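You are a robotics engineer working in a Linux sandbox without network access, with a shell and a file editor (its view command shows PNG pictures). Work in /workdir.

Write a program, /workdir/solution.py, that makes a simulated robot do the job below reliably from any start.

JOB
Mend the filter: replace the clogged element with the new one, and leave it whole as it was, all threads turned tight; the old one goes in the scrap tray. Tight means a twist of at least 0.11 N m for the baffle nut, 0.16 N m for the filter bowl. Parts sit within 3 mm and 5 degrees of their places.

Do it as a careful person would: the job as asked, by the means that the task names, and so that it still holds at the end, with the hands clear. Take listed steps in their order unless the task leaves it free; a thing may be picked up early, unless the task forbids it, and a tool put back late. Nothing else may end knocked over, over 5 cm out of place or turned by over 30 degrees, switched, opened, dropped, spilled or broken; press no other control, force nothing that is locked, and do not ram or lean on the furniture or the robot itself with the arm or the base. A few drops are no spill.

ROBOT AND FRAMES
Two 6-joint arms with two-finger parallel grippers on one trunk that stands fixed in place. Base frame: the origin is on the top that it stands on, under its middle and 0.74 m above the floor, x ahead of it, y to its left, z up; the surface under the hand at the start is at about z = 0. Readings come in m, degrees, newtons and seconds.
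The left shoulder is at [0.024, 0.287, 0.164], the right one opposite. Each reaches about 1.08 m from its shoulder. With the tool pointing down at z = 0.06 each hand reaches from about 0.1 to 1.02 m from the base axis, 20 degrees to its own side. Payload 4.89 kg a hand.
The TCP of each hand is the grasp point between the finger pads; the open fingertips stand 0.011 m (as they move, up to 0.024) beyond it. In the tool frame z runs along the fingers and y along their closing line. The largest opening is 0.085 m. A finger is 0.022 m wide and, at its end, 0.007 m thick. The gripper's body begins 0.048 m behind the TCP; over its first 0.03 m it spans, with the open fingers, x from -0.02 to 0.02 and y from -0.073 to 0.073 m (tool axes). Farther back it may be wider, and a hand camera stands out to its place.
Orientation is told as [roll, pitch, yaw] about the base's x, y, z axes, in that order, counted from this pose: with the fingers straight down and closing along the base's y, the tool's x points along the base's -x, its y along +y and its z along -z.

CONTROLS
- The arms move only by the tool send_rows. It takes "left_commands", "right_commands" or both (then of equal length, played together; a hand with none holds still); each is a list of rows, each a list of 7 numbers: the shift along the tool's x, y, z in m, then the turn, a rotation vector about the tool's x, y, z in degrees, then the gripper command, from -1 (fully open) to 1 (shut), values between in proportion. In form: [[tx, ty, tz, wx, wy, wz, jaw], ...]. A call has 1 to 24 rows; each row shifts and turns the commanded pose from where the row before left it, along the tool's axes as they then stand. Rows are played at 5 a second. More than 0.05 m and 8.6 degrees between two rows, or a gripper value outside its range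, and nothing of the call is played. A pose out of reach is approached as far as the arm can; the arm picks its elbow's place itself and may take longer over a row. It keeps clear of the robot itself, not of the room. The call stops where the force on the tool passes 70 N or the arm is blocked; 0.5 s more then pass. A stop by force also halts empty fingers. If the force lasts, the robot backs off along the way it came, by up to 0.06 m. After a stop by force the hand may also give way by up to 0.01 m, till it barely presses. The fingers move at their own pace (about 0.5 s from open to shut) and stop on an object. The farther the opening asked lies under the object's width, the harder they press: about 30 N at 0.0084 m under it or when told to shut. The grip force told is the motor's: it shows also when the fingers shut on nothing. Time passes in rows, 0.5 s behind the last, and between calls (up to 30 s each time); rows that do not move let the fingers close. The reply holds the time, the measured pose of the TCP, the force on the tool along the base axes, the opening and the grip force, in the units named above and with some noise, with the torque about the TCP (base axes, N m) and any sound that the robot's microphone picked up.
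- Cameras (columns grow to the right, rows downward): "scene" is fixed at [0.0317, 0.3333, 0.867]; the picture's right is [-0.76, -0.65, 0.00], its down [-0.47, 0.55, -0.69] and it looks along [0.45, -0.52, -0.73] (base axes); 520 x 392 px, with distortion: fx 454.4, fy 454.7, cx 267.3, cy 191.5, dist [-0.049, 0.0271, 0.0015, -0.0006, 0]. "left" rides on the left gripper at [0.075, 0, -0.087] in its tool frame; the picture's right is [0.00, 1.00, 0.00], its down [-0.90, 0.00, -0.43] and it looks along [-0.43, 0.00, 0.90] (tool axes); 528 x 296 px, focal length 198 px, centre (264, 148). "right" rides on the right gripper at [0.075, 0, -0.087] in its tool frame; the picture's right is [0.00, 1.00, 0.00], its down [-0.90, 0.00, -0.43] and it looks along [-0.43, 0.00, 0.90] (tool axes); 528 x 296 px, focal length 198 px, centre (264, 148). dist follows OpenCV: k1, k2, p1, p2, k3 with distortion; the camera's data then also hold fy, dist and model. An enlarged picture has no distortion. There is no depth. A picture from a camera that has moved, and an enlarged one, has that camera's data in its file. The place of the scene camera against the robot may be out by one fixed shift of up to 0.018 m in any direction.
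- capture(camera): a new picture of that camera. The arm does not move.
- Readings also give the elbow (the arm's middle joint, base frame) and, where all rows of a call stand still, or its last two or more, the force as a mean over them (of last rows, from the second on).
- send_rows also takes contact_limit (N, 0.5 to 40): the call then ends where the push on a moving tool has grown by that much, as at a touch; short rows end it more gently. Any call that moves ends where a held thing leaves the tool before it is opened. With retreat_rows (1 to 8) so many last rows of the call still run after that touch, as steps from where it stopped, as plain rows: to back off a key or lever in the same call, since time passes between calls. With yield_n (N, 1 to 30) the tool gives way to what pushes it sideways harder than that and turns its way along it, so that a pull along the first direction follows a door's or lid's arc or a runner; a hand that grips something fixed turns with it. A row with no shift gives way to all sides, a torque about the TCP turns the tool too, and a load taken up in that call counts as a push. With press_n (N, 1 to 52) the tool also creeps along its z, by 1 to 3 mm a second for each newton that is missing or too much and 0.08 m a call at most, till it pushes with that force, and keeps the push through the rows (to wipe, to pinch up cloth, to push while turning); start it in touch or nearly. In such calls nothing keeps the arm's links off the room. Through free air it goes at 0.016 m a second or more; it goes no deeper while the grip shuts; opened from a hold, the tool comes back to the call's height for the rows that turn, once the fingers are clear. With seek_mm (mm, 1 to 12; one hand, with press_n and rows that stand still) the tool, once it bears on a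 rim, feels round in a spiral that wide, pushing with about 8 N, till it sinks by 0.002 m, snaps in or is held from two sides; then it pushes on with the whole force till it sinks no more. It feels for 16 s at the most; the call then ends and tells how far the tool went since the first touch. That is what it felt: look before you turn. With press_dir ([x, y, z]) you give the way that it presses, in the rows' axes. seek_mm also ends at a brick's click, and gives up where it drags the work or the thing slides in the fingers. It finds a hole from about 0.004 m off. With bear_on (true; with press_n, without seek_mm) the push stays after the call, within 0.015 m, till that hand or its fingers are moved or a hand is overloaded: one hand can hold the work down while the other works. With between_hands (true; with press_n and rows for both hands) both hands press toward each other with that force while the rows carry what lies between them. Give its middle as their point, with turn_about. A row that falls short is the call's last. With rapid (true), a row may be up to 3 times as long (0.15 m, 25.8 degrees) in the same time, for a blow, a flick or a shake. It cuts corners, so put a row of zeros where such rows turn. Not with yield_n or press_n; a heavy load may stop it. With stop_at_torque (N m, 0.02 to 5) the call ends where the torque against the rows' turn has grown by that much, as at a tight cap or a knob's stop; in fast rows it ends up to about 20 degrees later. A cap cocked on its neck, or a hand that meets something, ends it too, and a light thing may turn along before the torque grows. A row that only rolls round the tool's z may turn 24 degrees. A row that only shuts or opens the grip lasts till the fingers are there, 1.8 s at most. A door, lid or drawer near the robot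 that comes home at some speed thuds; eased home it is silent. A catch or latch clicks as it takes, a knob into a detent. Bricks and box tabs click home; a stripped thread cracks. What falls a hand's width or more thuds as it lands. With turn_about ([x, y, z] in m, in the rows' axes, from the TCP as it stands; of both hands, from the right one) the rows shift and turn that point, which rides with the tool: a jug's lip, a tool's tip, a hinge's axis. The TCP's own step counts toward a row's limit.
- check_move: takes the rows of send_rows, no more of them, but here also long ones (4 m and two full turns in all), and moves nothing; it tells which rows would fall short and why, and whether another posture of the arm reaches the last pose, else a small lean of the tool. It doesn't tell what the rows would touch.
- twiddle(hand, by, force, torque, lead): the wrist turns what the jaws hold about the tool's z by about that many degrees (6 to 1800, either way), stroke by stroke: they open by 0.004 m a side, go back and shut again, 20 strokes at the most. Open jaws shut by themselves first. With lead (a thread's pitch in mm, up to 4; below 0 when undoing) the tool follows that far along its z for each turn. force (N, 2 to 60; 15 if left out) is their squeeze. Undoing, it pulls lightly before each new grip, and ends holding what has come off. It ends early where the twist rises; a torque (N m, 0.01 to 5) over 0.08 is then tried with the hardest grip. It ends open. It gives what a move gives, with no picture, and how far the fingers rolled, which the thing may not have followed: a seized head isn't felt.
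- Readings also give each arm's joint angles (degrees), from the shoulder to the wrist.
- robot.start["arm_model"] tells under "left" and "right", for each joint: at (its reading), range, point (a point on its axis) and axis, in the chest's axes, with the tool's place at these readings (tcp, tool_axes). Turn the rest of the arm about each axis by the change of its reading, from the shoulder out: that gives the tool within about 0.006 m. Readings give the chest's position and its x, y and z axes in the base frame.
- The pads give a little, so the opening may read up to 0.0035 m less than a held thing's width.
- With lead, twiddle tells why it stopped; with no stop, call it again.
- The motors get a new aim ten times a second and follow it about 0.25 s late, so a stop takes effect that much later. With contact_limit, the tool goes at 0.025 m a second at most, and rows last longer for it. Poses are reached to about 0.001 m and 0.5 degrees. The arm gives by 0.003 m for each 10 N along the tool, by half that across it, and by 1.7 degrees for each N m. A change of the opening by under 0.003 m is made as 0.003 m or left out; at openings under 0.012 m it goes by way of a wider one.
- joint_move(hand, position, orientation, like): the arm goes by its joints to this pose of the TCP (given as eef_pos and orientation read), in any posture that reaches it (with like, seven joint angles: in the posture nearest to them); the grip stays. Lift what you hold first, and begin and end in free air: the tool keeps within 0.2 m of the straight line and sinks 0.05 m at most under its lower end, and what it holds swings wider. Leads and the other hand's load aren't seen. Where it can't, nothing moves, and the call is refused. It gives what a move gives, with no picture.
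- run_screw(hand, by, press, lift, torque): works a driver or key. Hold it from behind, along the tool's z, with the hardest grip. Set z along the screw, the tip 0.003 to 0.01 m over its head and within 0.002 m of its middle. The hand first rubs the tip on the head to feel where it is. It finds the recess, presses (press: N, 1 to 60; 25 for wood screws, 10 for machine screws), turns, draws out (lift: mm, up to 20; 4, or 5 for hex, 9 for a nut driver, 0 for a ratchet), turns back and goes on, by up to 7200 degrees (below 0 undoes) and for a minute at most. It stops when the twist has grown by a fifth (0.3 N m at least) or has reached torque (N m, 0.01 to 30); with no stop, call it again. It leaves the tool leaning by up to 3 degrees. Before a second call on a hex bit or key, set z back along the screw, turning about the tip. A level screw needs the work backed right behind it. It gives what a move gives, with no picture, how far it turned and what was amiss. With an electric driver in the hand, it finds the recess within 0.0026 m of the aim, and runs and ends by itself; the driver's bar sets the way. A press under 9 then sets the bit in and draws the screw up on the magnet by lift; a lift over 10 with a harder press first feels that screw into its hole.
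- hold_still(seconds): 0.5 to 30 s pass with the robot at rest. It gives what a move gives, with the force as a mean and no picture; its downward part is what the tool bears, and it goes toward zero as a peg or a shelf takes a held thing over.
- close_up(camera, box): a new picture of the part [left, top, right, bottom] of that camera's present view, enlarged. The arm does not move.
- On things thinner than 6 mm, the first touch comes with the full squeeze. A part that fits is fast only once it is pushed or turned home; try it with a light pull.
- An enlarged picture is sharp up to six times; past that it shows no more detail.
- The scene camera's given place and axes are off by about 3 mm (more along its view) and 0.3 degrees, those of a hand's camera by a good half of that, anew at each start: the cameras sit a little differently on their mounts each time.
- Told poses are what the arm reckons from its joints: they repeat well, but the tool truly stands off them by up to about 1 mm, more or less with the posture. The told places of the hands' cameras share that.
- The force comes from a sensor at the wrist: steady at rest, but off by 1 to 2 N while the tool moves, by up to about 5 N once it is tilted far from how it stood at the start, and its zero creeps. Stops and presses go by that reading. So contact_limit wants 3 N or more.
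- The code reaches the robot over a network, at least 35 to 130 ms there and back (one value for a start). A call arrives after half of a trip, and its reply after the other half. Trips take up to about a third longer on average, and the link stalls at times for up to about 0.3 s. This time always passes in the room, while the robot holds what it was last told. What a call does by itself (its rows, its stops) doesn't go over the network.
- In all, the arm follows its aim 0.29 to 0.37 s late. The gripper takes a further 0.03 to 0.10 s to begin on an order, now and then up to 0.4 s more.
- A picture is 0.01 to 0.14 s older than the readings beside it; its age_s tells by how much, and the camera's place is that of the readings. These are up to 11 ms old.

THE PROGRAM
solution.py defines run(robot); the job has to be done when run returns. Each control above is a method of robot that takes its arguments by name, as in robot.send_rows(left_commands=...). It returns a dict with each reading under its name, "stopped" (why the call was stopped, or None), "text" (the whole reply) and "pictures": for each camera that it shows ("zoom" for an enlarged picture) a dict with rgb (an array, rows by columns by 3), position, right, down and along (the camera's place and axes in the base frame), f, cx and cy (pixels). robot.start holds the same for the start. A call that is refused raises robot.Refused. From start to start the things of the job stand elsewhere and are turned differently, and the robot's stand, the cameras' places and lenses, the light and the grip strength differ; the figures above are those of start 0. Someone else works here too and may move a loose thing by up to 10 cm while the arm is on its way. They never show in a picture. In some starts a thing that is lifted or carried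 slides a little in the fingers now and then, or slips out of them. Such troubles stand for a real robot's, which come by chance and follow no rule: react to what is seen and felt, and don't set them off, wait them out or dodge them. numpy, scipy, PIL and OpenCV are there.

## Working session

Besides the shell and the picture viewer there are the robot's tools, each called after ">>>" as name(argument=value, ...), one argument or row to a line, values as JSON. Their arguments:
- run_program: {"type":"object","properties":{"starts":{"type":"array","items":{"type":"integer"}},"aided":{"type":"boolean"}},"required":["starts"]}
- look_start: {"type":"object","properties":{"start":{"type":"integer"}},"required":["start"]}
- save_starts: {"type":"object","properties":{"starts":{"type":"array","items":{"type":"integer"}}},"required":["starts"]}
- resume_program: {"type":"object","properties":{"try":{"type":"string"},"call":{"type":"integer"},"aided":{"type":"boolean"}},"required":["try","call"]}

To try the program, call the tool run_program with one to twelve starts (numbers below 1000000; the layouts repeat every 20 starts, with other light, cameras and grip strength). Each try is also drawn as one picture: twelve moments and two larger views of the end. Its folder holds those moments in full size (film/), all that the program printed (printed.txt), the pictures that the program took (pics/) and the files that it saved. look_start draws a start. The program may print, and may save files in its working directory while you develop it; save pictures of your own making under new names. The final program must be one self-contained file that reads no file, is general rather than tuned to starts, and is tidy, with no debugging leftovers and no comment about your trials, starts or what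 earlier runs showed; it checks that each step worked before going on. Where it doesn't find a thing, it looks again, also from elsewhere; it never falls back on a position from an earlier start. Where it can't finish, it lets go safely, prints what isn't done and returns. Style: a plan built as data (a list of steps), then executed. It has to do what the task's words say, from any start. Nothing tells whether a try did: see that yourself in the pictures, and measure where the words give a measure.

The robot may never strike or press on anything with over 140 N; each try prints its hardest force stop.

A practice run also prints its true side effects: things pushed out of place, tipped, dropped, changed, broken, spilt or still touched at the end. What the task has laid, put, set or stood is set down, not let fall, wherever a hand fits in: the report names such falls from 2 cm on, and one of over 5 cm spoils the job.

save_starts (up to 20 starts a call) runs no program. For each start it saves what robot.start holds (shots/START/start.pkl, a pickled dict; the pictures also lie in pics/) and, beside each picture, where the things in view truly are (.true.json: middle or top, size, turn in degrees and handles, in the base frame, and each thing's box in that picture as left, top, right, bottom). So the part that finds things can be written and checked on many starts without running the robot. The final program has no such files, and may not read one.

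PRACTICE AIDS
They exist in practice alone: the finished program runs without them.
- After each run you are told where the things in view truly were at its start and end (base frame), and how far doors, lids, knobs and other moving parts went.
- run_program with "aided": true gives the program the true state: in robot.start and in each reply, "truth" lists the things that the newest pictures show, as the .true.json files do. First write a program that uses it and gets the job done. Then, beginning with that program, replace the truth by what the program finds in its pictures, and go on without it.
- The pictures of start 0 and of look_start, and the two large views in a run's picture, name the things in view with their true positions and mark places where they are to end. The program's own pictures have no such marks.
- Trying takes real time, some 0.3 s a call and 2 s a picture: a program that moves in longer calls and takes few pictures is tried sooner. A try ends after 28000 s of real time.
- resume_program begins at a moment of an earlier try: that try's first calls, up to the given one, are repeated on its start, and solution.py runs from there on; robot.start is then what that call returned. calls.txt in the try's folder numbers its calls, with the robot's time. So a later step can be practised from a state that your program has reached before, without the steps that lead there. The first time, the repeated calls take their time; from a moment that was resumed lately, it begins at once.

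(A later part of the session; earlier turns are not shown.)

```bash
cd /workdir && sed -n 1,460p solution.py
```

```text
"""Replace the element of the air filter with the right hand and its camera."""
from dataclasses import dataclass, field
from itertools import product

import cv2
import numpy as np
from scipy import ndimage
from scipy.spatial.transform import Rotation

UP = np.array([0.0, 0.0, 1.0])
FINGERS_DOWN = np.diag([-1.0, 1.0, -1.0])
WIDEST = 0.085
SLACK = 0.014       # how much wider than a part the fingers open to pass it


class Trouble(Exception):
    """A step cannot be finished."""


class OutOfReach(Trouble):
    """The hand cannot get to a place."""


class Astray(Trouble):
    """A part has to be found anew."""

    def __init__(self):
        super().__init__("things are not where they were thought to be")


# ---------------------------------------------------------------- geometry

def unit(v):
    return v / np.maximum(np.linalg.norm(v, axis=-1, keepdims=True), 1e-12)


def turned(vector):
    return Rotation.from_rotvec(vector).as_matrix()


def pose_of(position, yaw=0.0, lean=0.0):
    """A pose of the hand: x, y, z, roll, lean about the closing line, and yaw, which is never wrapped."""
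    return np.array([*position, 0.0, lean, yaw])


def axes_of(pose):
    return Rotation.from_euler("xyz", pose[..., 3:], degrees=True).as_matrix() @ FINGERS_DOWN


def placed(points, poses):
    """Points of the tool frame in the base frame, for one pose or several."""
    return points @ np.swapaxes(axes_of(poses), -1, -2) + poses[..., None, :3]


def spaced(poses, step, turn):
    """The same way, in steps of at most this length and this turn."""
    way = [poses[0]]
    for a, b in zip(poses, poses[1:]):
        count = int(max(np.linalg.norm((b - a)[:3]) / step, np.linalg.norm((b - a)[3:]) / turn) + 0.999)
        way += [a + (b - a) * (k + 1) / count for k in range(count)]
    return np.array(way)


def at_height(place, z):
    """The same point or pose at another height."""
    return np.array([place[0], place[1], z, *place[3:]])


def raised(place, by):
    return at_height(place, place[2] + by)


def apart(a, b):
    """Level distance between points."""
    return np.linalg.norm(np.asarray(a)[..., :2] - np.asarray(b)[..., :2], axis=-1)


def direction(tilt, heading):
    tilt, heading = np.radians([tilt, heading])
    return np.array([np.sin(tilt) * np.cos(heading), np.sin(tilt) * np.sin(heading), np.cos(tilt)])


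def tilt_of(axis):
    return np.degrees(np.arccos(np.clip(axis[2], -1, 1)))


def frame_about(axis):
    side = unit(np.cross(UP if abs(axis[2]) < 0.9 else [0.0, 1.0, 0.0], axis))
    return np.stack([side, np.cross(axis, side), axis], axis=1)


def span(reach, step):
    return np.arange(-round(reach / step), round(reach / step) + 1) * step


def grid(xs, ys, zs):
    return np.stack(np.meshgrid(xs, ys, zs, indexing="ij"), axis=-1).reshape(-1, 3)


class Shape:
    """A body of revolution about its middle. The section is a list of corners
    (radius in mm, height in mm, shows as a line), outward along the bottom first."""

    CELLS = 4000

    def __init__(self, section):
        section = np.array(section, float)
        corners = section[:, :2] / 1000
        self.radius, self.height = corners.max(axis=0)
        self.solid = np.zeros((int(self.height * self.CELLS) + 4, int(self.radius * self.CELLS) + 4), np.uint8)
        cv2.fillPoly(self.solid, [np.round(corners * self.CELLS + [0, 1]).astype(np.int32)], 1)
        self.solid = cv2.erode(self.solid, np.ones((3, 3), np.uint8))
        self.corners = corners - [0, self.height / 2]
        rings = []
        for a, b, sharp in zip(self.corners, np.roll(self.corners, -1, axis=0), np.roll(section[:, 2], -1)):
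            if a[0] > 0 or b[0] > 0:
                normal = unit(np.array([b[1] - a[1], a[0] - b[0]]))
                shares = np.linspace(0, 1, int(np.linalg.norm(b - a) / 0.002) + 2)
                rings += [[*(a + t * (b - a)), *normal, sharp * (t == 1)] for t in shares]
        self.rings = np.array(rings)

    def depth_below(self, axis):
        """How far the lowest point lies under the middle."""
        return np.max(self.corners[:, 0] * np.hypot(axis[0], axis[1]) - self.corners[:, 1] * axis[2])

    def surface(self, middle, axis):
        """Points all over it."""
        angles = np.linspace(0, 2 * np.pi, 32, endpoint=False)
        r, z = self.rings[::2, :2, None].transpose(1, 0, 2)
        points = np.stack([r * np.cos(angles), r * np.sin(angles), z + 0 * angles], axis=-1)
        return points.reshape(-1, 3) @ frame_about(axis).T + middle

    def hidden(self, points, eye):
        path = points[:, None] + unit(eye - points)[:, None] * np.arange(0.001, 0.08, 0.001)[:, None]
        rows = np.round((path[..., 2] + self.height / 2) * self.CELLS + 1).astype(int)
        columns = np.round(np.hypot(path[..., 0], path[..., 1]) * self.CELLS).astype(int)
        last_row, last_column = np.array(self.solid.shape) - 1
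        return self.solid[rows.clip(0, last_row), columns.clip(0, last_column)].any(axis=1)

    def outline(self, middle, axis, eye):
        """Points on the edges seen from the eye, each with the normal of the plane through edge and eye."""
        frame = frame_about(axis)
        eye = (eye - middle) @ frame
        r, z, out, up, sharp = self.rings.T
        angles = np.linspace(0, 2 * np.pi, 60, endpoint=False)
        spokes = np.stack([np.cos(angles), np.sin(angles), 0 * angles], axis=1)
        facing = out[:, None] * (spokes @ eye - r[:, None]) + (up * (eye[2] - z))[:, None] > 0
        following = np.roll(facing, -1, axis=0)
        i, j = np.nonzero((r[:, None] > 0) & ((facing != following) | (facing & (sharp[:, None] > 0))))
        points = spokes[j] * r[i, None] + UP * z[i, None]
        normals = unit(np.cross(np.cross(UP, spokes[j]), eye - points))
        grazing = (r - up * (eye[2] - z) / np.maximum(out, 1e-6)) / max(np.hypot(eye[0], eye[1]), 1e-6)
        k = np.nonzero((np.abs(grazing) < 1) & (out > 0.1))[0]
        for side in (-1, 1):
            angles = np.arctan2(eye[1], eye[0]) + side * np.arccos(grazing[k])
            spokes = np.stack([np.cos(angles), np.sin(angles), 0 * angles], axis=1)
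            points = np.vstack([points, spokes * r[k, None] + UP * z[k, None]])
            normals = np.vstack([normals, spokes * out[k, None] + UP * up[k, None]])
        seen = ~self.hidden(points, eye)
        return points[seen] @ frame.T + middle, normals[seen] @ frame.T


# ---------------------------------------------------------------- the parts

@dataclass(eq=False)
class Part:
    """What a part is like (metres, degrees, N m), and where it was last seen."""

    name: str
    shape: Shape
    colour: tuple               # ranges of redness, blueness and lightness against the bare table
    seat: float                 # height of its underside when it sits in the filter
    hold: float = 0.0           # height over its underside at which the pads take it
    rests: tuple = (0, 90)      # tilts at which it stays put on the table
    reversible: bool = False
    snaps: bool = False
    pitch: float = 0.0
    turns: int = 0
    torque: float = 0.0
    tight: bool = False         # turned or pushed home by the hand
    set_down: bool = False      # lowered onto the table or the tray by the hand
    middle: np.ndarray = None
    axis: np.ndarray = field(default_factory=UP.copy)

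    @property
    def dark(self):
        return self.colour[2][1] < -0.5

    @property
    def bottom(self):
        return self.middle[2] - self.shape.depth_below(self.axis)

    @property
    def top(self):
        return self.middle[2] + self.shape.depth_below(-self.axis)

    @property
    def upright(self):
        return tilt_of(self.axis) < 4

    @property
    def opening(self):
        """How far the fingers open to pass it."""
        return 2 * self.shape.radius + SLACK

    def settle(self, middle, axis):
        self.middle, self.axis = middle, -axis if self.reversible and axis[2] < 0 else axis


BLUE = ((-0.80, -0.08), (0.33, 1.00), (-1.8, 0.4))
GREY = ((-0.26, -0.14), (0.16, 0.30), (-0.5, 0.9))
BLACK = ((-0.19, -0.01), (0.05, 0.29), (-3.0, -0.75))
BROWN = ((0.05, 0.42), (-0.32, -0.04), (-1.5, 0.1))
WHITE = ((-0.15, -0.06), (0.08, 0.20), (-0.5, 1.0))
RED = ((0.45, 1.60), (-0.20, 0.40), (-2.0, 0.3))
BARE = ((-0.05, 0.05), (-0.05, 0.06), (-0.9, 0.6))

DOME = [(24.55, 62, 0), (22.1, 72, 0), (13.6, 78.5, 0), (4.5, 80, 1), (4.4, 87.2, 0), (3.2, 89, 0), (0, 89, 0)]
GUARD_WALL = [(27.8, 0, 0), (28.5, 0.7, 0), (28.5, 57, 0), (27.6, 58, 0), (25.7, 58, 0), (25.4, 57.3, 0)]
FILTER = Shape([(0, 0, 0), *GUARD_WALL, (24.55, 56, 0), *DOME])
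GUARD = Shape([(25.4, 0.7, 0), (25.7, 0, 0), *GUARD_WALL])
BOWL = Shape([(0, 0, 0), (24.55, 0, 1), *DOME])
NUT = Shape([(0, 0, 0), (16.7, 0, 0), (16.9, 0.3, 0), (16.9, 2.2, 0), (16.5, 3, 0), (11.7, 3, 0), (11.5, 15, 0),
             (0, 15, 0)])
ELEMENT = Shape([(8.05, 1.3, 0), (8.9, 0, 1), (14.2, 0, 0), (15.03, 0.8, 0), (15.03, 34.8, 0), (14.1, 36, 0),
                 (8.9, 36, 1), (8.05, 34.7, 0)])
HEAD_TOP, HEAD_REACH, STUD_TOP = 0.036, 0.065, 0.091
TRAY_FLOOR, TRAY_RIM = 0.004, 0.03


def make_parts():
    parts = [
        Part("guard", GUARD, BLUE, 0.036, hold=0.035, snaps=True),
        Part("bowl", BOWL, GREY, 0.036, hold=0.041, pitch=0.002, turns=3, torque=0.3),
        Part("nut", NUT, BLACK, 0.081, hold=0.0155, rests=(0, 112, 180), pitch=0.00125, turns=6, torque=0.2),
        Part("old element", ELEMENT, BROWN, 0.045, hold=0.027, reversible=True),
        Part("new element", ELEMENT, WHITE, 0.045, hold=0.027, reversible=True),
    ]
    return {part.name: part for part in parts}


# ---------------------------------------------------------------- pictures

def sample(image, pixels):
    """Values of an image at (column, row) places of any array shape."""
    flat = pixels.reshape(-1, 2).astype(np.float32)
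    padded = np.pad(flat, ((0, 1000 - len(flat) % 1000), (0, 0))).reshape(-1, 1000, 2) - 0.5
    values = cv2.remap(image, padded, None, cv2.INTER_LINEAR, borderMode=cv2.BORDER_REPLICATE)
    return values.reshape(-1, *image.shape[2:])[:len(flat)].reshape(pixels.shape[:-1] + image.shape[2:])


def contrast(change):
    """Size of a relative change of red, green and blue, with hue counting double."""
    red, green, blue = np.moveaxis(change, -1, 0)
    return np.sqrt(green ** 2 + 4 * (red - green) ** 2 + 4 * (blue - green) ** 2)


def fingertip(opening):
    """How far the fingers reach beyond the TCP."""
    return 0.024 - 0.013 * (opening / WIDEST) ** 3


class Camera:
    """Where the hand camera sits in the tool frame, and the hue that the bare table has in it."""

    def __init__(self, place, axes):
        self.told_place, self.told_axes = place, axes
        self.table_hue = None
        self.correct(np.zeros(6))

    def correct(self, error):
        self.error = error.copy()
        self.place = self.told_place + self.told_axes @ error[:3]
        self.axes = self.told_axes @ turned(error[3:])


class View:
    """A picture of the hand camera, with the pose of the hand that took it."""

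    def __init__(self, picture, camera, pose, opening):
        self.camera, self.tcp, self.tool, self.opening = camera, pose[:3], axes_of(pose), opening
        self.focal, self.centre = picture["f"], np.array([picture["cx"], picture["cy"]], float)
        self.rgb = cv2.GaussianBlur(np.asarray(picture["rgb"], np.float32), (0, 0), 0.7)
        self.size = np.array(self.rgb.shape[1::-1])
        red, green, blue = np.moveaxis(np.log(cv2.GaussianBlur(self.rgb, (0, 0), 0.7) + 8), 2, 0)
        self.tones = np.dstack([red - green, blue - green, green])

    @property
    def eye(self):
        return self.tcp + self.tool @ self.camera.place

    @property
    def axes(self):
        return self.tool @ self.camera.axes

    def project(self, points):
        local = (points - self.eye) @ self.axes
        return self.centre + self.focal * local[..., :2] / np.maximum(local[..., 2:], 1e-3)

    def within(self, pixels):
        return ((pixels > 3) & (pixels < self.size - 3)).all(axis=-1)

    def shows(self, points, behind_too=False):
        """Which points are in the picture and not covered by the hand (or backed by it)."""
        clear = self.within(self.project(points))
        eye, ray = self.camera.place, (points - self.eye) @ self.tool
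        for x in (0.012, 0.0, -0.012):
            share = (x - eye[0]) / np.minimum(ray[..., 0], -1e-6)
            beside = np.abs(eye[1] + share * ray[..., 1]) - self.opening / 2
            z = eye[2] + share * ray[..., 2]
            tip = fingertip(self.opening) + 0.002 - 0.8 * np.maximum(beside - 0.012, 0)
            clear &= ~(((share < 1) | behind_too) & ((z < -0.04) | ((beside > -0.0005) & (z < tip))))
        return clear

    def mask(self, colour):
        """1 where the picture has this colour, taken against the bare table."""
        hue = self.tones[..., :2] - self.camera.table_hue
        table = np.linalg.norm(hue, axis=2) < 0.05
        light = self.tones[..., 2] - np.median(self.tones[..., 2][table] if table.sum() > 500 else self.tones[..., 2])
        low, high = np.array(colour).T
        tones = np.dstack([hue, light])
        glare = (self.rgb.max(axis=2) > 245) & (high[2] > 0.8)
        return (((tones > low) & (tones < high)).all(axis=2) | glare).astype(np.float32)

    def edges_across(self, points, normals, offsets):
        """Strength of the edge at these offsets (m) along the normals."""
        depth = (points - self.eye) @ self.axes[:, 2:]
        flat = (normals @ self.axes)[:, :2]
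        length = np.linalg.norm(flat, axis=1, keepdims=True)
        way = (flat / length)[:, None]
        pixels = self.project(points)[:, None] + way * (self.focal / depth / length * offsets)[..., None]
        along = way[..., ::-1] * [1, -1]
        ahead, behind = (sample(self.rgb, pixels + side * way + along) + sample(self.rgb, pixels + side * way - along)
                         for side in (1, -1))
        return contrast((ahead - behind) / (ahead.mean(axis=1, keepdims=True) + 30))

    def edge_points(self, part, middle, axis):
        points, normals = part.shape.outline(middle, axis, self.eye)
        keep = self.shows(points, behind_too=part.dark)
        return points[keep], normals[keep]


def fit(part, middle, axis, views, loose, reach=0.002, camera=None):
    """Pull a part's outline onto the edges in the views. `loose` tells how far the pose may be out
    (x, y, z in m, two tilts in radians); a camera, if given, has its place on the hand corrected too.
    Gives the middle, the axis, and the share of the outline that lies on an edge."""
    spread = np.array([*loose, *([0.002] * 3 + [0.003] * 3 if camera else [])]) + 1e-9
    moved = np.concatenate([np.zeros(5), camera.error if camera else []])
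    for window in reach * np.array([1, 1, 0.7, 0.5, 0.35, 0.25, 0, 0]):
        rows, gaps, weights = [], [], []
        for view in views:
            points, normals = view.edge_points(part, middle, axis)
            if len(points) < 20:
                continue
            width = max(window, 0.0005, 1.5 * np.linalg.norm(middle - view.eye) / view.focal)
            offsets = np.linspace(-1.5 * width, 1.5 * width, 31)
            strength = view.edges_across(points, normals, offsets)
            before, peak, after = strength[:, :-2], strength[:, 1:-1], strength[:, 2:]
            merit = np.sqrt(peak) * np.exp(-0.5 * (offsets[1:-1] / width) ** 2) * ((peak >= before) & (peak > after))
            best = (np.arange(len(points)), merit.argmax(axis=1))
            nudge = (after - before)[best] / np.maximum((4 * peak - 2 * before - 2 * after)[best], 1e-6)
            gap = offsets[1:-1][best[1]] + nudge.clip(-0.5, 0.5) * (offsets[1] - offsets[0])
            clarity = (merit[best] > 0) * np.clip(peak[best] / 0.08 - 0.5, 0, 1)
            columns = [normals, np.cross(points - middle, normals) @ frame_about(axis)[:, :2]]
            if camera:
                columns += [-normals @ view.axes, -np.cross(points - view.eye, normals) @ view.axes]
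            rows.append(np.hstack(columns) * spread / 0.001)
            gaps.append(gap / 0.001)
            weights.append(clarity / (1 + (gap / (0.6 * width)) ** 2) ** 2)
        if not rows:
            return middle, axis, 0.0
        rows, gaps, weights = np.vstack(rows), np.concatenate(gaps), np.concatenate(weights)
        step = spread * np.linalg.solve((rows.T * weights) @ rows + np.eye(len(spread)),
                                        (rows.T * weights) @ gaps - moved / spread)
        moved += step
        middle, axis = middle + step[:3], turned(frame_about(axis)[:, :2] @ step[3:5]) @ axis
        if camera:
            camera.correct(moved[5:])
    return middle, axis, weights.mean()


def match(part, views, poses, shifts, loose, tries=1, grain=0.002):
    """Try the poses (middle, axis) at all shifts, and fit the likeliest few.
    Gives the best middle and axis, and how well its edges and colour agree with the views (0 to 1)."""
    slopes, masks = [], []
    for view in views:
        blur = max(grain / 2 * view.focal / np.linalg.norm(poses[0][0] - view.eye), 0.7)
        tones = cv2.GaussianBlur(np.log(view.rgb + 15), (0, 0), blur)
        slopes.append([3 * blur * np.gradient(tones, axis=k) for k in (1, 0)])
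        masks.append(cv2.GaussianBlur(view.mask(part.colour), (0, 0), blur))

    def colour_agrees(middle, axis, shifts):
        points = part.shape.surface(middle, axis)[::11]
        hits = np.hstack([sample(mask, view.project(points[view.shows(points)] + shifts[:, None]))
                          for view, mask in zip(views, masks)])
        return np.minimum(1.0, 0.1 + 3 * hits.sum(axis=1) / max(hits.shape[1], 1))

    ranking = []
    for middle, axis in poses:
        edges = []
        for view, (by_column, by_row) in zip(views, slopes):
            points, normals = (values[::2] for values in view.edge_points(part, middle, axis))
            if len(points) >= 10:
                way, pixels = unit((normals @ view.axes)[:, :2]), view.project(points + shifts[:, None])
                slope = sample(by_column, pixels) * way[:, :1] + sample(by_row, pixels) * way[:, 1:]
                edges.append(np.tanh(contrast(slope) / 0.25))
        if edges:
            scores = np.hstack(edges).mean(axis=1) * colour_agrees(middle, axis, shifts)
            scores *= middle[2] + shifts[:, 2] > part.shape.depth_below(axis) - 0.004
            ranking.append((scores.max(), middle + shifts[scores.argmax()], axis))
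    results = [(*poses[0], 0.0)]
    for _, middle, axis in sorted(ranking, key=lambda entry: -entry[0])[:tries]:
        middle, axis, support = fit(part, middle, axis, views, loose, grain)
        if support > 0 and middle[2] > part.shape.depth_below(axis) - 0.004:
            results.append((middle, axis, support * colour_agrees(middle, axis, np.zeros((1, 3)))[0]))
    return max(results, key=lambda result: result[2])


def window_heading(views, middle):
    """Heading of the windows of the upright guard, which repeat every 60 degrees."""
    total = 0
    for view in views:
        x, y, _ = view.eye - middle
        headings = np.degrees(np.arctan2(y, x)) + np.arange(-29.5, 30)
        wall = raised(middle, 0.008) + [GUARD.radius * direction(90, heading) for heading in headings]
        total += (1 - sample(view.mask(BLUE), view.project(wall))) @ np.exp(6j * np.radians(headings))
    return np.degrees(np.angle(total)) / 6


# ---------------------------------------------------------------- the table

class Table:
    """The table top as cells, each with the most that can stand on it by what has been seen past it."""

    CELL = 0.005
    CORNER = np.array([0.0, -0.6])
    TALL, UNSEEN = 0.2, 0.28

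    def __init__(self):
        self.cells = grid(np.arange(125), np.arange(241), [0]).reshape(125, 241, 3) * self.CELL
        self.cells[..., :2] += self.CORNER
        self.heights = np.full(self.cells.shape[:2], self.UNSEEN)

    def index(self, points):
        steps = np.round((points[..., :2] - self.CORNER) / self.CELL).astype(int)
        return tuple(np.moveaxis(steps.clip(0, np.array(self.heights.shape) - 1), -1, 0))

    def learn(self, view):
        bare, red = (cv2.erode(view.mask(colour), np.ones((3, 3), np.uint8)) for colour in (BARE, RED))
        for z in np.arange(0, self.UNSEEN, 0.01):
            unknown = self.heights > z
            pixels = view.project(self.cells[unknown] + z * UP)
            free = view.within(pixels) & (sample(bare if z < TRAY_RIM else bare + red, pixels) > 0.9)
            self.heights[unknown] = np.where(free, z, self.heights[unknown])

    def block(self, place):
        """Note that something may lie at a place."""
        self.heights[apart(self.cells, place) < 0.02] = TRAY_RIM

    def without(self, points):
```

```bash
cd /workdir && sed -n 460,920p solution.py
```

```text
    def without(self, points):
        """The heights, less a thing that is known by its own shape."""
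        covered = np.zeros_like(self.heights)
        covered[self.index(points)] = 1
        return self.heights * (self.grown(covered, 0.01) == 0)

    def beside_tall(self):
        return self.grown(self.heights, 0.01) >= self.TALL

    def share(self, views, colour, z):
        """For each cell, the share of the views that show this colour at height z."""
        points = self.cells + z * UP
        seen = [view.shows(points) for view in views]
        hits = [sample(view.mask(colour), view.project(points)) * shown for view, shown in zip(views, seen)]
        return sum(hits) / np.maximum(sum(seen), min(len(views), 2))

    def around(self, values, inner, outer):
        """For each cell, the mean of the values in a ring about it."""
        ticks = np.arange(-20, 21) * self.CELL
        distance = np.hypot(ticks[:, None], ticks)
        ring = (distance >= inner) & (distance <= outer)
        return cv2.filter2D(values.astype(np.float32), -1, ring / ring.sum())

    def likely_places(self, part, views, levels, weights=1.0):
        """(promise, middle) of the blobs of the part's colour and size, the likeliest first.
        Those count most that have bare table about them, and that stand where nothing stood before."""
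        radius, reach = part.shape.radius, np.hypot(part.shape.radius, part.shape.height / 2)
        weights = weights * ~self.beside_tall() * np.where(self.heights < levels[0], 1, 0.3)
        shares = [self.share(views, part.colour, z) for z in levels]
        blobs = [self.around(share ** 2 * weights, 0, radius + 0.002) for share in shares]
        best = ndimage.gaussian_filter(np.max(blobs, axis=0), 1)
        peaks = (best == ndimage.maximum_filter(best, 2 * int(radius / self.CELL) + 1)) & (best > 0.015)
        places = self.cells[peaks] + np.array(levels)[np.argmax(blobs, axis=0)[peaks], None] * UP
        alone = 1 - self.around(shares[0], reach + 0.003, reach + 0.015)
        ground = self.share(views, BARE, 0.0) + self.share(views, RED, TRAY_FLOOR)
        promise = best * alone ** 2 * (0.2 + self.around(ground, reach + 0.005, reach + 0.025))
        return sorted(zip(promise[peaks], places), key=lambda entry: -entry[0])

    def find_tray(self, views):
        """The corners of the tray's rim, or None."""
        red = ndimage.binary_fill_holes(self.share(views, RED, TRAY_RIM - 0.004) > 0.55)
        labels, count = ndimage.label(red)
        for label in 1 + np.argsort(-ndimage.sum(red, labels, range(1, count + 1))):
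            box = cv2.minAreaRect(self.cells[labels == label][:, :2].astype(np.float32))
            if 0.08 < min(box[1]) < 0.12 and 0.11 < max(box[1]) < 0.15:
                return cv2.boxPoints(box)
        return None

    def grown(self, heights, margin):
        size = 2 * round(margin / self.CELL) + 1
        return cv2.dilate(heights, cv2.getStructuringElement(cv2.MORPH_ELLIPSE, (size, size)))

    def crowding(self, heights, points):
        """For each row of points, how many lie in or close to something that stands on the table."""
        total = 0
        for margin, weight in ((0.0, 1.0), (0.005, 0.4), (0.015, 0.1), (0.03, 0.02)):
            under = self.grown(heights, margin)[self.index(points)]
            inside = (under > 0) * np.clip((under - points[..., 2]) / 0.008 + 0.5, 0, 1)
            total += weight * (inside.sum(axis=-1) + 10 * inside.max(axis=-1))
        return total

    def room(self, taken):
        """For each cell, the distance to the nearest of the taken ones."""
        return ndimage.distance_transform_edt(~taken) * self.CELL


# ---------------------------------------------------------------- the hand

PAD = 0.013     # how far the middle of the closed pads lies beyond the TCP
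SHOULDERS = {"left": np.array([0.06, 0.42, 0.0]), "right": np.array([0.06, -0.42, 0.0])}
BODY = np.vstack([
    grid([0.06, 0.088], [-0.022, 0, 0.022], [-0.07]),
    *([radius * direction(90, heading) - behind * UP for heading in range(0, 360, 20)]
      for radius, behind in ((0.045, 0.08), (0.06, 0.14), (0.07, 0.2), (0.07, 0.26), (0.07, 0.31)))])


def finger_points(opening):
    """Points on the outside of the fingers, in the tool frame."""
    half, tip = opening / 2, fingertip(opening)
    slices = [(0.011, [half - 0.004, half, half + 0.007], tip), (0.011, [half + 0.01], tip - 0.02),
              (0.011, [half + 0.02], -0.025), (0.02, [0.02, half + 0.03], -0.048)]
    return np.vstack([grid([-x, 0, x], [*ys, *-np.array(ys)], [z]) for x, ys, z in slices])


def alike(poses, pose):
    """How much each of the poses puts the fingers as the one does, from 0 to 1."""
    _, closing, along = np.abs(np.sum(axes_of(poses) * axes_of(pose), axis=1)).T
    return np.exp(-(apart(poses, pose) / 0.012) ** 2 - (1 - closing) / 0.06 - (1 - along) / 0.1)


class Hand:
    """One arm. `aim` is the pose that it was last told to take, `pose` the one that it reports."""

    def __init__(self, robot, side):
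        self.robot, self.side, self.jaw, self.sounds = robot, side, -1.0, ""
        self.read(robot.start)
        self.aim = self.pose
        picture, tool = robot.start["pictures"][side], axes_of(self.pose)
        self.lens = np.array([picture["f"], picture["cx"], picture["cy"]], float)
        self.frame = np.array(np.shape(picture["rgb"])[1::-1])
        axes = np.array([picture[name] for name in ("right", "down", "along")]).T
        self.camera = Camera((picture["position"] - self.pose[:3]) @ tool, tool.T @ axes)

    def read(self, reply):
        position, angles, joints, self.opening, self.squeeze = (
            reply[f"{self.side}_{name}"]
            for name in ("eef_pos", "orientation", "joint angles", "opening", "grasp_force"))
        self.pose = np.array([*position, *angles], float)
        wound = (joints[0] - joints[6]) * (1 if self.side == "right" else -1)
        self.pose[5] += 360 * round((wound - self.pose[5]) / 360)
        self.sounds += str(reply.get("heard", ""))
        return reply

    @property
    def holding(self):
        return self.jaw == 1 and self.opening > 0.018 and self.squeeze > 5

    def body(self, poses):
        """For each pose, points on the gripper's body and camera, and under the wrist where that hangs low."""
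        fingers = axes_of(poses)[..., 2]
        wrist = poses[:, :3] - 0.242 * fingers
        across = np.cross(UP, wrist - SHOULDERS[self.side])
        joint = wrist + 0.1 * unit(np.cross(across, fingers))
        under = joint[:, None] + grid(span(0.12, 0.03), span(0.12, 0.03), [-0.06])
        under[under[..., 2] > 0.15] += UP
        return np.concatenate([placed(BODY, poses), under], axis=1)

    def rows(self, poses, step, turn):
        way = spaced([self.aim, *poses], step, turn)
        axes = axes_of(way)
        return [[*map(float, [*(b - a)[:3] @ before, *Rotation.from_matrix(before.T @ after).as_rotvec(degrees=True)]),
                 self.jaw] for a, b, before, after in zip(way, way[1:], axes, axes[1:])]

    def send(self, rows, **options):
        return self.read(self.robot.send_rows(**{f"{self.side}_commands": rows}, **options))

    def stay(self, rows=1, **options):
        return self.send([[0.0] * 6 + [self.jaw]] * rows, **options)

    def can_reach(self, poses):
        rows = self.rows(poses, 0.5, 90)
        return not rows or "every row is in reach" in self.robot.check_move(**{f"{self.side}_commands": rows})["text"]

    def move(self, *poses, step=0.04, **options):
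        """Go through the poses. Tells whether the hand got to the last. The rows are steps, not places, so
        the count starts anew from the reading wherever the two have come apart."""
        rows = self.rows(poses, step, 8)
        for first in range(0, len(rows), 24):
            reply = self.send(rows[first:first + 24], **options)
            if reply["stopped"] or "out of reach" in reply["text"]:
                self.aim = self.pose
                return False
        self.aim = poses[-1] if np.linalg.norm((poses[-1] - self.pose)[:3]) < 0.003 else self.pose
        return True

    def feel(self, z, force):
        """Go slowly up or down to a height. Tells whether something was in the way."""
        return not self.move(at_height(self.aim, z), step=0.003, contact_limit=force)

    def centre(self, pose):
        """Go to a pose, and work off what is left over sideways. A jog up or down frees the joints."""
        self.move(np.array([*self.aim[:2], *pose[2:]]) if apart(pose, self.pose) < 0.002 else pose)
        for jog in (0.001, -0.001, 0.001, -0.001):
            if apart(pose, self.pose) > 0.0004:
                self.move(self.aim + [*(pose - self.pose)[:2].clip(-0.002, 0.002), jog, 0, 0, 0])

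    def open_to(self, width):
        self.jaw = max(1 - 2 * float(width) / WIDEST, -1.0)
        self.stay()

    def shut(self):
        self.jaw = 1.0
        self.stay()

    def twiddle(self, by, **options):
        """Gives how far the fingers rolled, and why they stopped, if they did."""
        reply = self.read(self.robot.twiddle(hand=self.side, by=float(by), **options))
        self.aim = self.pose
        self.jaw = 1.0 if self.squeeze > 5 else max(1 - 2 * self.opening / WIDEST, -1.0)
        return abs(reply.get("fingers rolled", 0)), reply["stopped"] or ""

    def look(self, point=None, radius=0.0):
        """A view of everything, or an enlarged one of what lies within the radius of a point."""
        self.read(self.robot.hold_still(seconds=0.5))
        box = np.array([0, 0, *self.frame])
        if point is not None:
            local = ((point - self.pose[:3]) @ axes_of(self.pose) - self.camera.place) @ self.camera.axes
            scale = self.lens[0] / max(local[2], 0.01)
            half = self.frame / 2 * np.clip(2 * scale * radius / self.frame[1], 1 / 6, 1)
            middle = np.clip(self.lens[1:] + scale * local[:2], half, self.frame - half)
            box = np.round([*middle - half, *middle + half])
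        picture = self.robot.close_up(camera=self.side, box=[int(edge) for edge in box])["pictures"]["zoom"]
        return View(picture, self.camera, self.pose, self.opening)


# ---------------------------------------------------------------- the work

LOOKOUTS = [pose_of(position, yaw) for *position, yaw in (
    (0.40, -0.15, 0.38, 0), (0.33, -0.10, 0.30, 0), (0.21, -0.10, 0.30, 0), (0.24, -0.08, 0.30, 90),
    (0.22, 0.08, 0.30, 0), (0.24, 0.08, 0.30, -90), (0.33, 0.08, 0.30, 0))]
RESTS = {"left": pose_of((0.45, 0.47, 0.42)), "right": pose_of((0.45, -0.47, 0.42))}
SURE = 0.4          # agreement with the pictures from which a part counts as seen
CERTAIN = 0.45      # and from which there is no need to look further
MOST_LEAN = 45


class Job:
    def __init__(self, robot):
        self.hand, self.idle_hand = Hand(robot, "right"), Hand(robot, "left")
        self.table, self.parts = Table(), make_parts()
        self.filter = Part("filter", FILTER, BLUE, HEAD_TOP)
        self.tray, self.windows = None, 0.0
        self.false_leads = []                   # in this step: places where the part was sought in vain,
        self.balks = []                         # places where it could not be taken,
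        self.goes = []                          # and poses that the hand has gone to
        self.held, self.load = None, None       # the part in the hand; its middle and axis in the tool frame

    # ---- what is known

    def located(self, part):
        return part.middle is not None and self.tray is not None

    def on_stud(self, part):
        return part.middle is not None and part.upright and apart(part.middle, self.filter.middle) < 0.003

    def in_place(self, part):
        return self.on_stud(part) and abs(part.bottom - part.seat) < 0.002

    def fitted(self, part):
        return self.in_place(part) and part.tight

    def inside_tray(self, points):
        """How far points lie inside the tray's rim."""
        middle, sides = self.tray.mean(axis=0), np.diff(self.tray[:3], axis=0)
        return np.min(np.linalg.norm(sides, axis=1) / 2 - np.abs((points[..., :2] - middle) @ unit(sides).T), axis=-1)

    def scrapped(self, part):
        return (part.middle is not None and self.inside_tray(part.middle) > 0.012 and part.bottom < 0.01
                and (part.set_down or len(self.balks) > 3))

    def shifted(self, part):
        return part.set_down

    def set_aside(self, part):
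        return (part.middle is not None and part.upright and part.bottom < 0.003
                and apart(part.middle, self.filter.middle) > 0.09 and self.inside_tray(part.middle) < 0)

    def obstacles(self, but=None):
        """The height of what stands on each cell of the table, but for one part."""
        heights, cells = self.table.heights.copy(), self.table.cells
        if but and but.middle is not None and but.bottom < 0.01:
            heights = self.table.without(but.shape.surface(but.middle, but.axis))
        if self.tray is not None:
            heights[self.inside_tray(cells) > -0.003] = TRAY_RIM
            heights[self.inside_tray(cells) > 0.01] = TRAY_FLOOR
        if self.filter.middle is not None:
            off = apart(cells, self.filter.middle)
            heights = np.where(off < HEAD_REACH, np.minimum(heights, HEAD_TOP), heights)
            heights[off < 0.008] = STUD_TOP
        for part in self.parts.values():
            if part is not but and part.middle is not None:
                points = part.shape.surface(part.middle, part.axis)
                np.maximum.at(heights, self.table.index(points), points[:, 2])
        return heights

    # ---- getting about

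    def fingers(self, opening):
        """Points on the fingers and on what they hold, in the tool frame."""
        load = [self.held.shape.surface(*self.load)[::11]] if self.held else []
        return np.vstack([finger_points(opening), *load])

    def crowding(self, heights, poses, openings):
        """For each pose, how hard the hand is pressed for room there."""
        fingers = np.array([placed(self.fingers(opening), pose) for pose, opening in zip(poses, openings)])
        return self.table.crowding(heights, fingers) + self.table.crowding(heights, self.hand.body(poses))

    def ways_to(self, goal):
        """Ways across with the hand upright, with the turn before or after the crossing; the better first.
        A load is kept as low as what is under it allows, and rather goes round things than over them.
        An empty hand goes high. It may duck where the arm is too stretched for that, if there is room."""
        start, heights, fingers, ways = self.hand.aim, self.obstacles(self.held), self.fingers(self.hand.opening), []
        aside, level = 0.07 * unit(np.cross(UP, (goal - start)[:3])), min(start[2], goal[2])
        kinds = [(0, False), (-1, False), (1, False)] if self.held else [(0, False), (0, True)]
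        for yaw, (bend, ducked) in product((goal[5], start[5]), kinds):
            crossing = [pose_of(place, yaw) for place in (start[:3], (start + goal)[:3] / 2 + bend * aside, goal[:3])]
            corners = [start, pose_of(start[:3], start[5]), *crossing, pose_of(goal[:3], goal[5]), goal]
            way = spaced(corners, 0.02 if self.held else 0.04, 8)
            way[:, 2] = np.where((np.abs(way[:, 4]) >= 5) | bool(self.held or ducked), level, way[:, 2].clip(0.2))
            points = np.concatenate([placed(fingers, way), self.hand.body(way)], axis=1)
            under = self.table.grown(heights, 0.02)[self.table.index(points)].clip(0.022, 0.14)
            need = way[:, 2] + np.maximum(np.max(under - points[..., 2], axis=1) + 0.018, 0)
            if not ducked:
                need[[0, -1]] = np.maximum(need[[0, -1]], [start[2], goal[2]])
            steps = np.abs(np.arange(len(way)) - np.arange(len(way))[:, None])
            way[:, 2] = np.max(need - 0.015 * np.maximum(steps - 1, 0), axis=1)
            crowding = self.crowding(heights, way, [self.hand.opening] * len(way)).max()
            if not ducked or crowding < 12:
                ways.append((1000 * ducked + crowding + 3 * np.sum(way[:, 2] - level + 0.01), way))
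        return [way for _, way in sorted(ways, key=lambda entry: entry[0])]

    def travel(self, goal, beyond=()):
        """Go to a pose if it, and the poses beyond it, can be reached. Tells whether they can."""
        for way in self.ways_to(goal):
            if self.hand.can_reach([*way[::len(way) // 16 + 1], goal, *beyond]):
                for poses, step in ((way[:1], 0.012), (way, 0.03), ([goal], 0.02)):
                    arrived = self.hand.move(*poses, step=step if self.held else 0.045)
                    self.check_hold()
                    if not arrived:
                        raise Astray
                return True
        return False

    def approach(self, options, part, gap):
        """Of the (cost, pose, opening) options, take one in reach that is cheap, has room and hasn't been
        tried before, and stop over it."""
        costs, poses, openings = map(np.array, zip(*options))
        costs += self.crowding(self.obstacles(part), poses, openings) + sum(20 * alike(poses, go) for go in self.goes)
        for index in np.argsort(costs)[:80]:
            pose = poses[index]
            if self.travel(raised(pose, gap(pose)), [pose]):
                self.goes.append(pose.copy())
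                return pose, openings[index]
        raise OutOfReach(f"the hand can't get there with the {part.name}")

    def rest(self, hand):
        hand.move(at_height(hand.aim, RESTS[hand.side][2]), RESTS[hand.side])

    # ---- finding things

    def look_from(self, poses, point=None, radius=0.0):
        return [self.hand.look(point, radius) for pose in poses if self.travel(pose)]

    def close_ups(self, part, place):
        """Enlarged views of a place from three sides."""
        stands = np.clip(place[:2] + [[0, -0.13], [-0.07, 0], [0, 0.13]], [0.21, -0.2], [0.35, 0.16])
        yaws = (0, 0, 0) if place[0] > 0.11 else (90, 180, -90)
        poses = [pose_of((*stand, 0.3), yaw) for stand, yaw in zip(stands, yaws)]
        return self.look_from(poses, place, 0.04 + part.shape.height / 2)

    def all_round(self, middle):
        """Enlarged views of the filter, with the hand turning over it."""
        views = []
        for yaw in (0, 90, 180, -90):
            above = pose_of(at_height(middle, 0.16), self.hand.aim[5])
            if self.hand.move(at_height(above, self.hand.aim[2]), above, pose_of(above[:3], yaw)):
                views.append(self.hand.look(raised(middle, -0.01), 0.058))
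        return views

    def survey(self, turn=0):
        """Look the table over, and note what is bare and where the tray is."""
        views = self.look_from([pose + [0, 0, 0, 0, 0, turn] for pose in LOOKOUTS])
        if not views:
            raise Trouble("the table can't be looked over")
        if self.hand.camera.table_hue is None:
            points = grid(np.arange(0.12, 0.35, 0.005), span(0.25, 0.005), [0.0])
            tones = [sample(view.tones, view.project(points[view.shows(points)])) for view in views]
            self.hand.camera.table_hue = np.median(np.vstack(tones), axis=0)[:2]
        for view in views:
            self.table.learn(view)
        tray = self.table.find_tray(views)
        self.tray = self.tray if tray is None else tray
        return views

    def calibrate(self, part, middle, views, leeway):
        """Fit an upright part and the camera's place on the hand together. Gives the part's middle, or None."""
        before = self.hand.camera.error
        for reach in (0.006, 0.002):
            middle, _, agreement = fit(part, middle, UP, views, [leeway, leeway, 0, 0, 0], reach, self.hand.camera)
        if agreement > 0.55 and len(views) > 2:
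            return middle
        self.hand.camera.correct(before)
        return None

    def find_filter(self, views):
        """Find the filter's axis. Views from all round it also show how the camera sits on the hand."""
        level, shifts = HEAD_TOP + FILTER.height / 2, grid(span(0.03, 0.003), span(0.03, 0.003), [0])
        found = [match(self.filter, views, [(at_height(place, level), UP)], shifts, [0.003, 0.003, 0, 0, 0])
                 for _, place in self.table.likely_places(self.parts["guard"], views, [0.065])[:4]]
        middle, _, agreement = max(found, key=lambda result: result[2], default=(None, None, 0))
        if agreement < 0.25:
            return
        views = self.all_round(middle)
        self.filter.middle = self.calibrate(self.filter, middle, views, 0.003)
        if self.filter.middle is not None:
            for part in self.parts.values():
                if part.name != "new element":
                    part.settle(at_height(self.filter.middle, part.seat + part.shape.height / 2), UP)
            self.windows = window_heading(views, self.parts["guard"].middle)

    def on_axis(self, part, views):
        """The best match of the part standing on the filter's axis; the guard is matched with the bowl in it."""
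        shown = self.filter if part.snaps else part
        seated = at_height(self.filter.middle, part.seat + shown.shape.height / 2)
        middle, axis, agreement = match(shown, views, [(seated, UP)], grid([0], [0], np.arange(0, 0.06, 0.001)),
                                        [0.0005, 0.0005, 0.002, 0, 0])
        return raised(middle, (part.shape.height - shown.shape.height) / 2), axis, agreement

    def at_rest(self, part, views, place):
        """The best match of the part standing or lying near a place."""
        shifts = grid(span(0.024, 0.003), span(0.024, 0.003), [0, 0.005])
        results = [self.on_axis(part, views)] if apart(place, self.filter.middle) < 0.04 else []
        for tilt in part.rests:
            lying = tilt % 180 > 0
            headings = range(0, 180 if part.reversible else 360, 15) if lying else [0]
            axes = [direction(tilt, heading) for heading in headings]
            poses = [(at_height(place, part.shape.depth_below(axis)), axis) for axis in axes]
            loose = [0.003, 0.003, 0.002, 0.03 * lying, 0.15 * lying]
            results.append(match(part, views, poses, shifts, loose, tries=2, grain=0.003))
        return max(results, key=lambda result: result[2])

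    def anyhow(self, part, views, place):
        """The best match of the part near a place at any height and tilt, as when it leans on something."""
        axes = [direction(tilt, heading) for tilt in range(0, 91, 15)
                for heading in np.linspace(0, 360, int(1 + 20 * np.sin(np.radians(tilt))), endpoint=False)]
        shifts, results = grid(span(0.016, 0.004), span(0.016, 0.004), span(0.02, 0.005)), []
        for way_up in (1,) if part.reversible else (1, -1):
            middle, axis, _ = match(part, views, [(place, way_up * axis) for axis in axes], shifts,
                                    [0.004] * 3 + [0.15] * 2, tries=5, grain=0.004)
            slides = span(0.036, 0.002)[:, None] * axis
            results.append(match(part, views, [(middle, axis), (middle, -axis)], slides, [0.002] * 3 + [0.1] * 2, 2))
        return max(results, key=lambda result: result[2])

    def inspect(self, part, place):
        """The best match of the part near a place, seen from close by."""
        views = self.close_ups(part, place)
        best = self.at_rest(part, views, place)
        if best[2] < (SURE if apart(best[0], self.filter.middle) < 0.003 else CERTAIN + 0.1):
            middle, axis, agreement = self.anyhow(part, views, place)
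            best = max(best, (middle, axis, agreement - 0.08), key=lambda result: result[2])
        return best

    def plausible(self, part, place):
        """A weight for a place. Parts seldom stray far from the filter, or lie where they were sought in vain
        or where another was put down."""
        others = [other.middle for other in self.parts.values() if other is not part and other.set_down]
        misses = sum(apart(place, other) < 0.02 for other in self.false_leads + others if other is not None)
        return 0.3 ** misses / (1 + (apart(place, self.filter.middle) / 0.25) ** 6)

    def suspects(self, part, views):
        """The few places at which the views seem to show the part, the likeliest first."""
        weights = np.where(apart(self.table.cells, self.filter.middle) < HEAD_REACH, 0.3, 1)
        blobs = self.table.likely_places(part, views, [0.9 * part.shape.radius, 0.7 * part.shape.height], weights)
        blobs = [(promise * self.plausible(part, place), place) for promise, place in blobs]
        scores = [(promise * self.at_rest(part, views, place)[2] ** 3, place)
                  for promise, place in sorted(blobs, key=lambda entry: -entry[0])[:6]]
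        scores.append((max(0.17 * self.on_axis(part, views)[2] ** 3, 0.005), self.filter.middle))
        return [place for _, place in sorted(scores, key=lambda entry: -entry[0])[:3]]

    def search(self, part, views):
        """Inspect the places where the views seem to show the part. It can't be inside something tall."""
        best = (None, UP, SURE)
        for place in self.suspects(part, views):
            if best[2] < CERTAIN:
                seen = self.inspect(part, place)
                if seen[2] > SURE and not self.table.beside_tall()[self.table.index(seen[0])]:
                    best = max(best, seen, key=lambda result: result[2])
                else:
                    self.false_leads.append(place)
        middle, axis, _ = best
        part.settle(middle, -axis if part.snaps and axis @ part.axis < 0 else axis)
```

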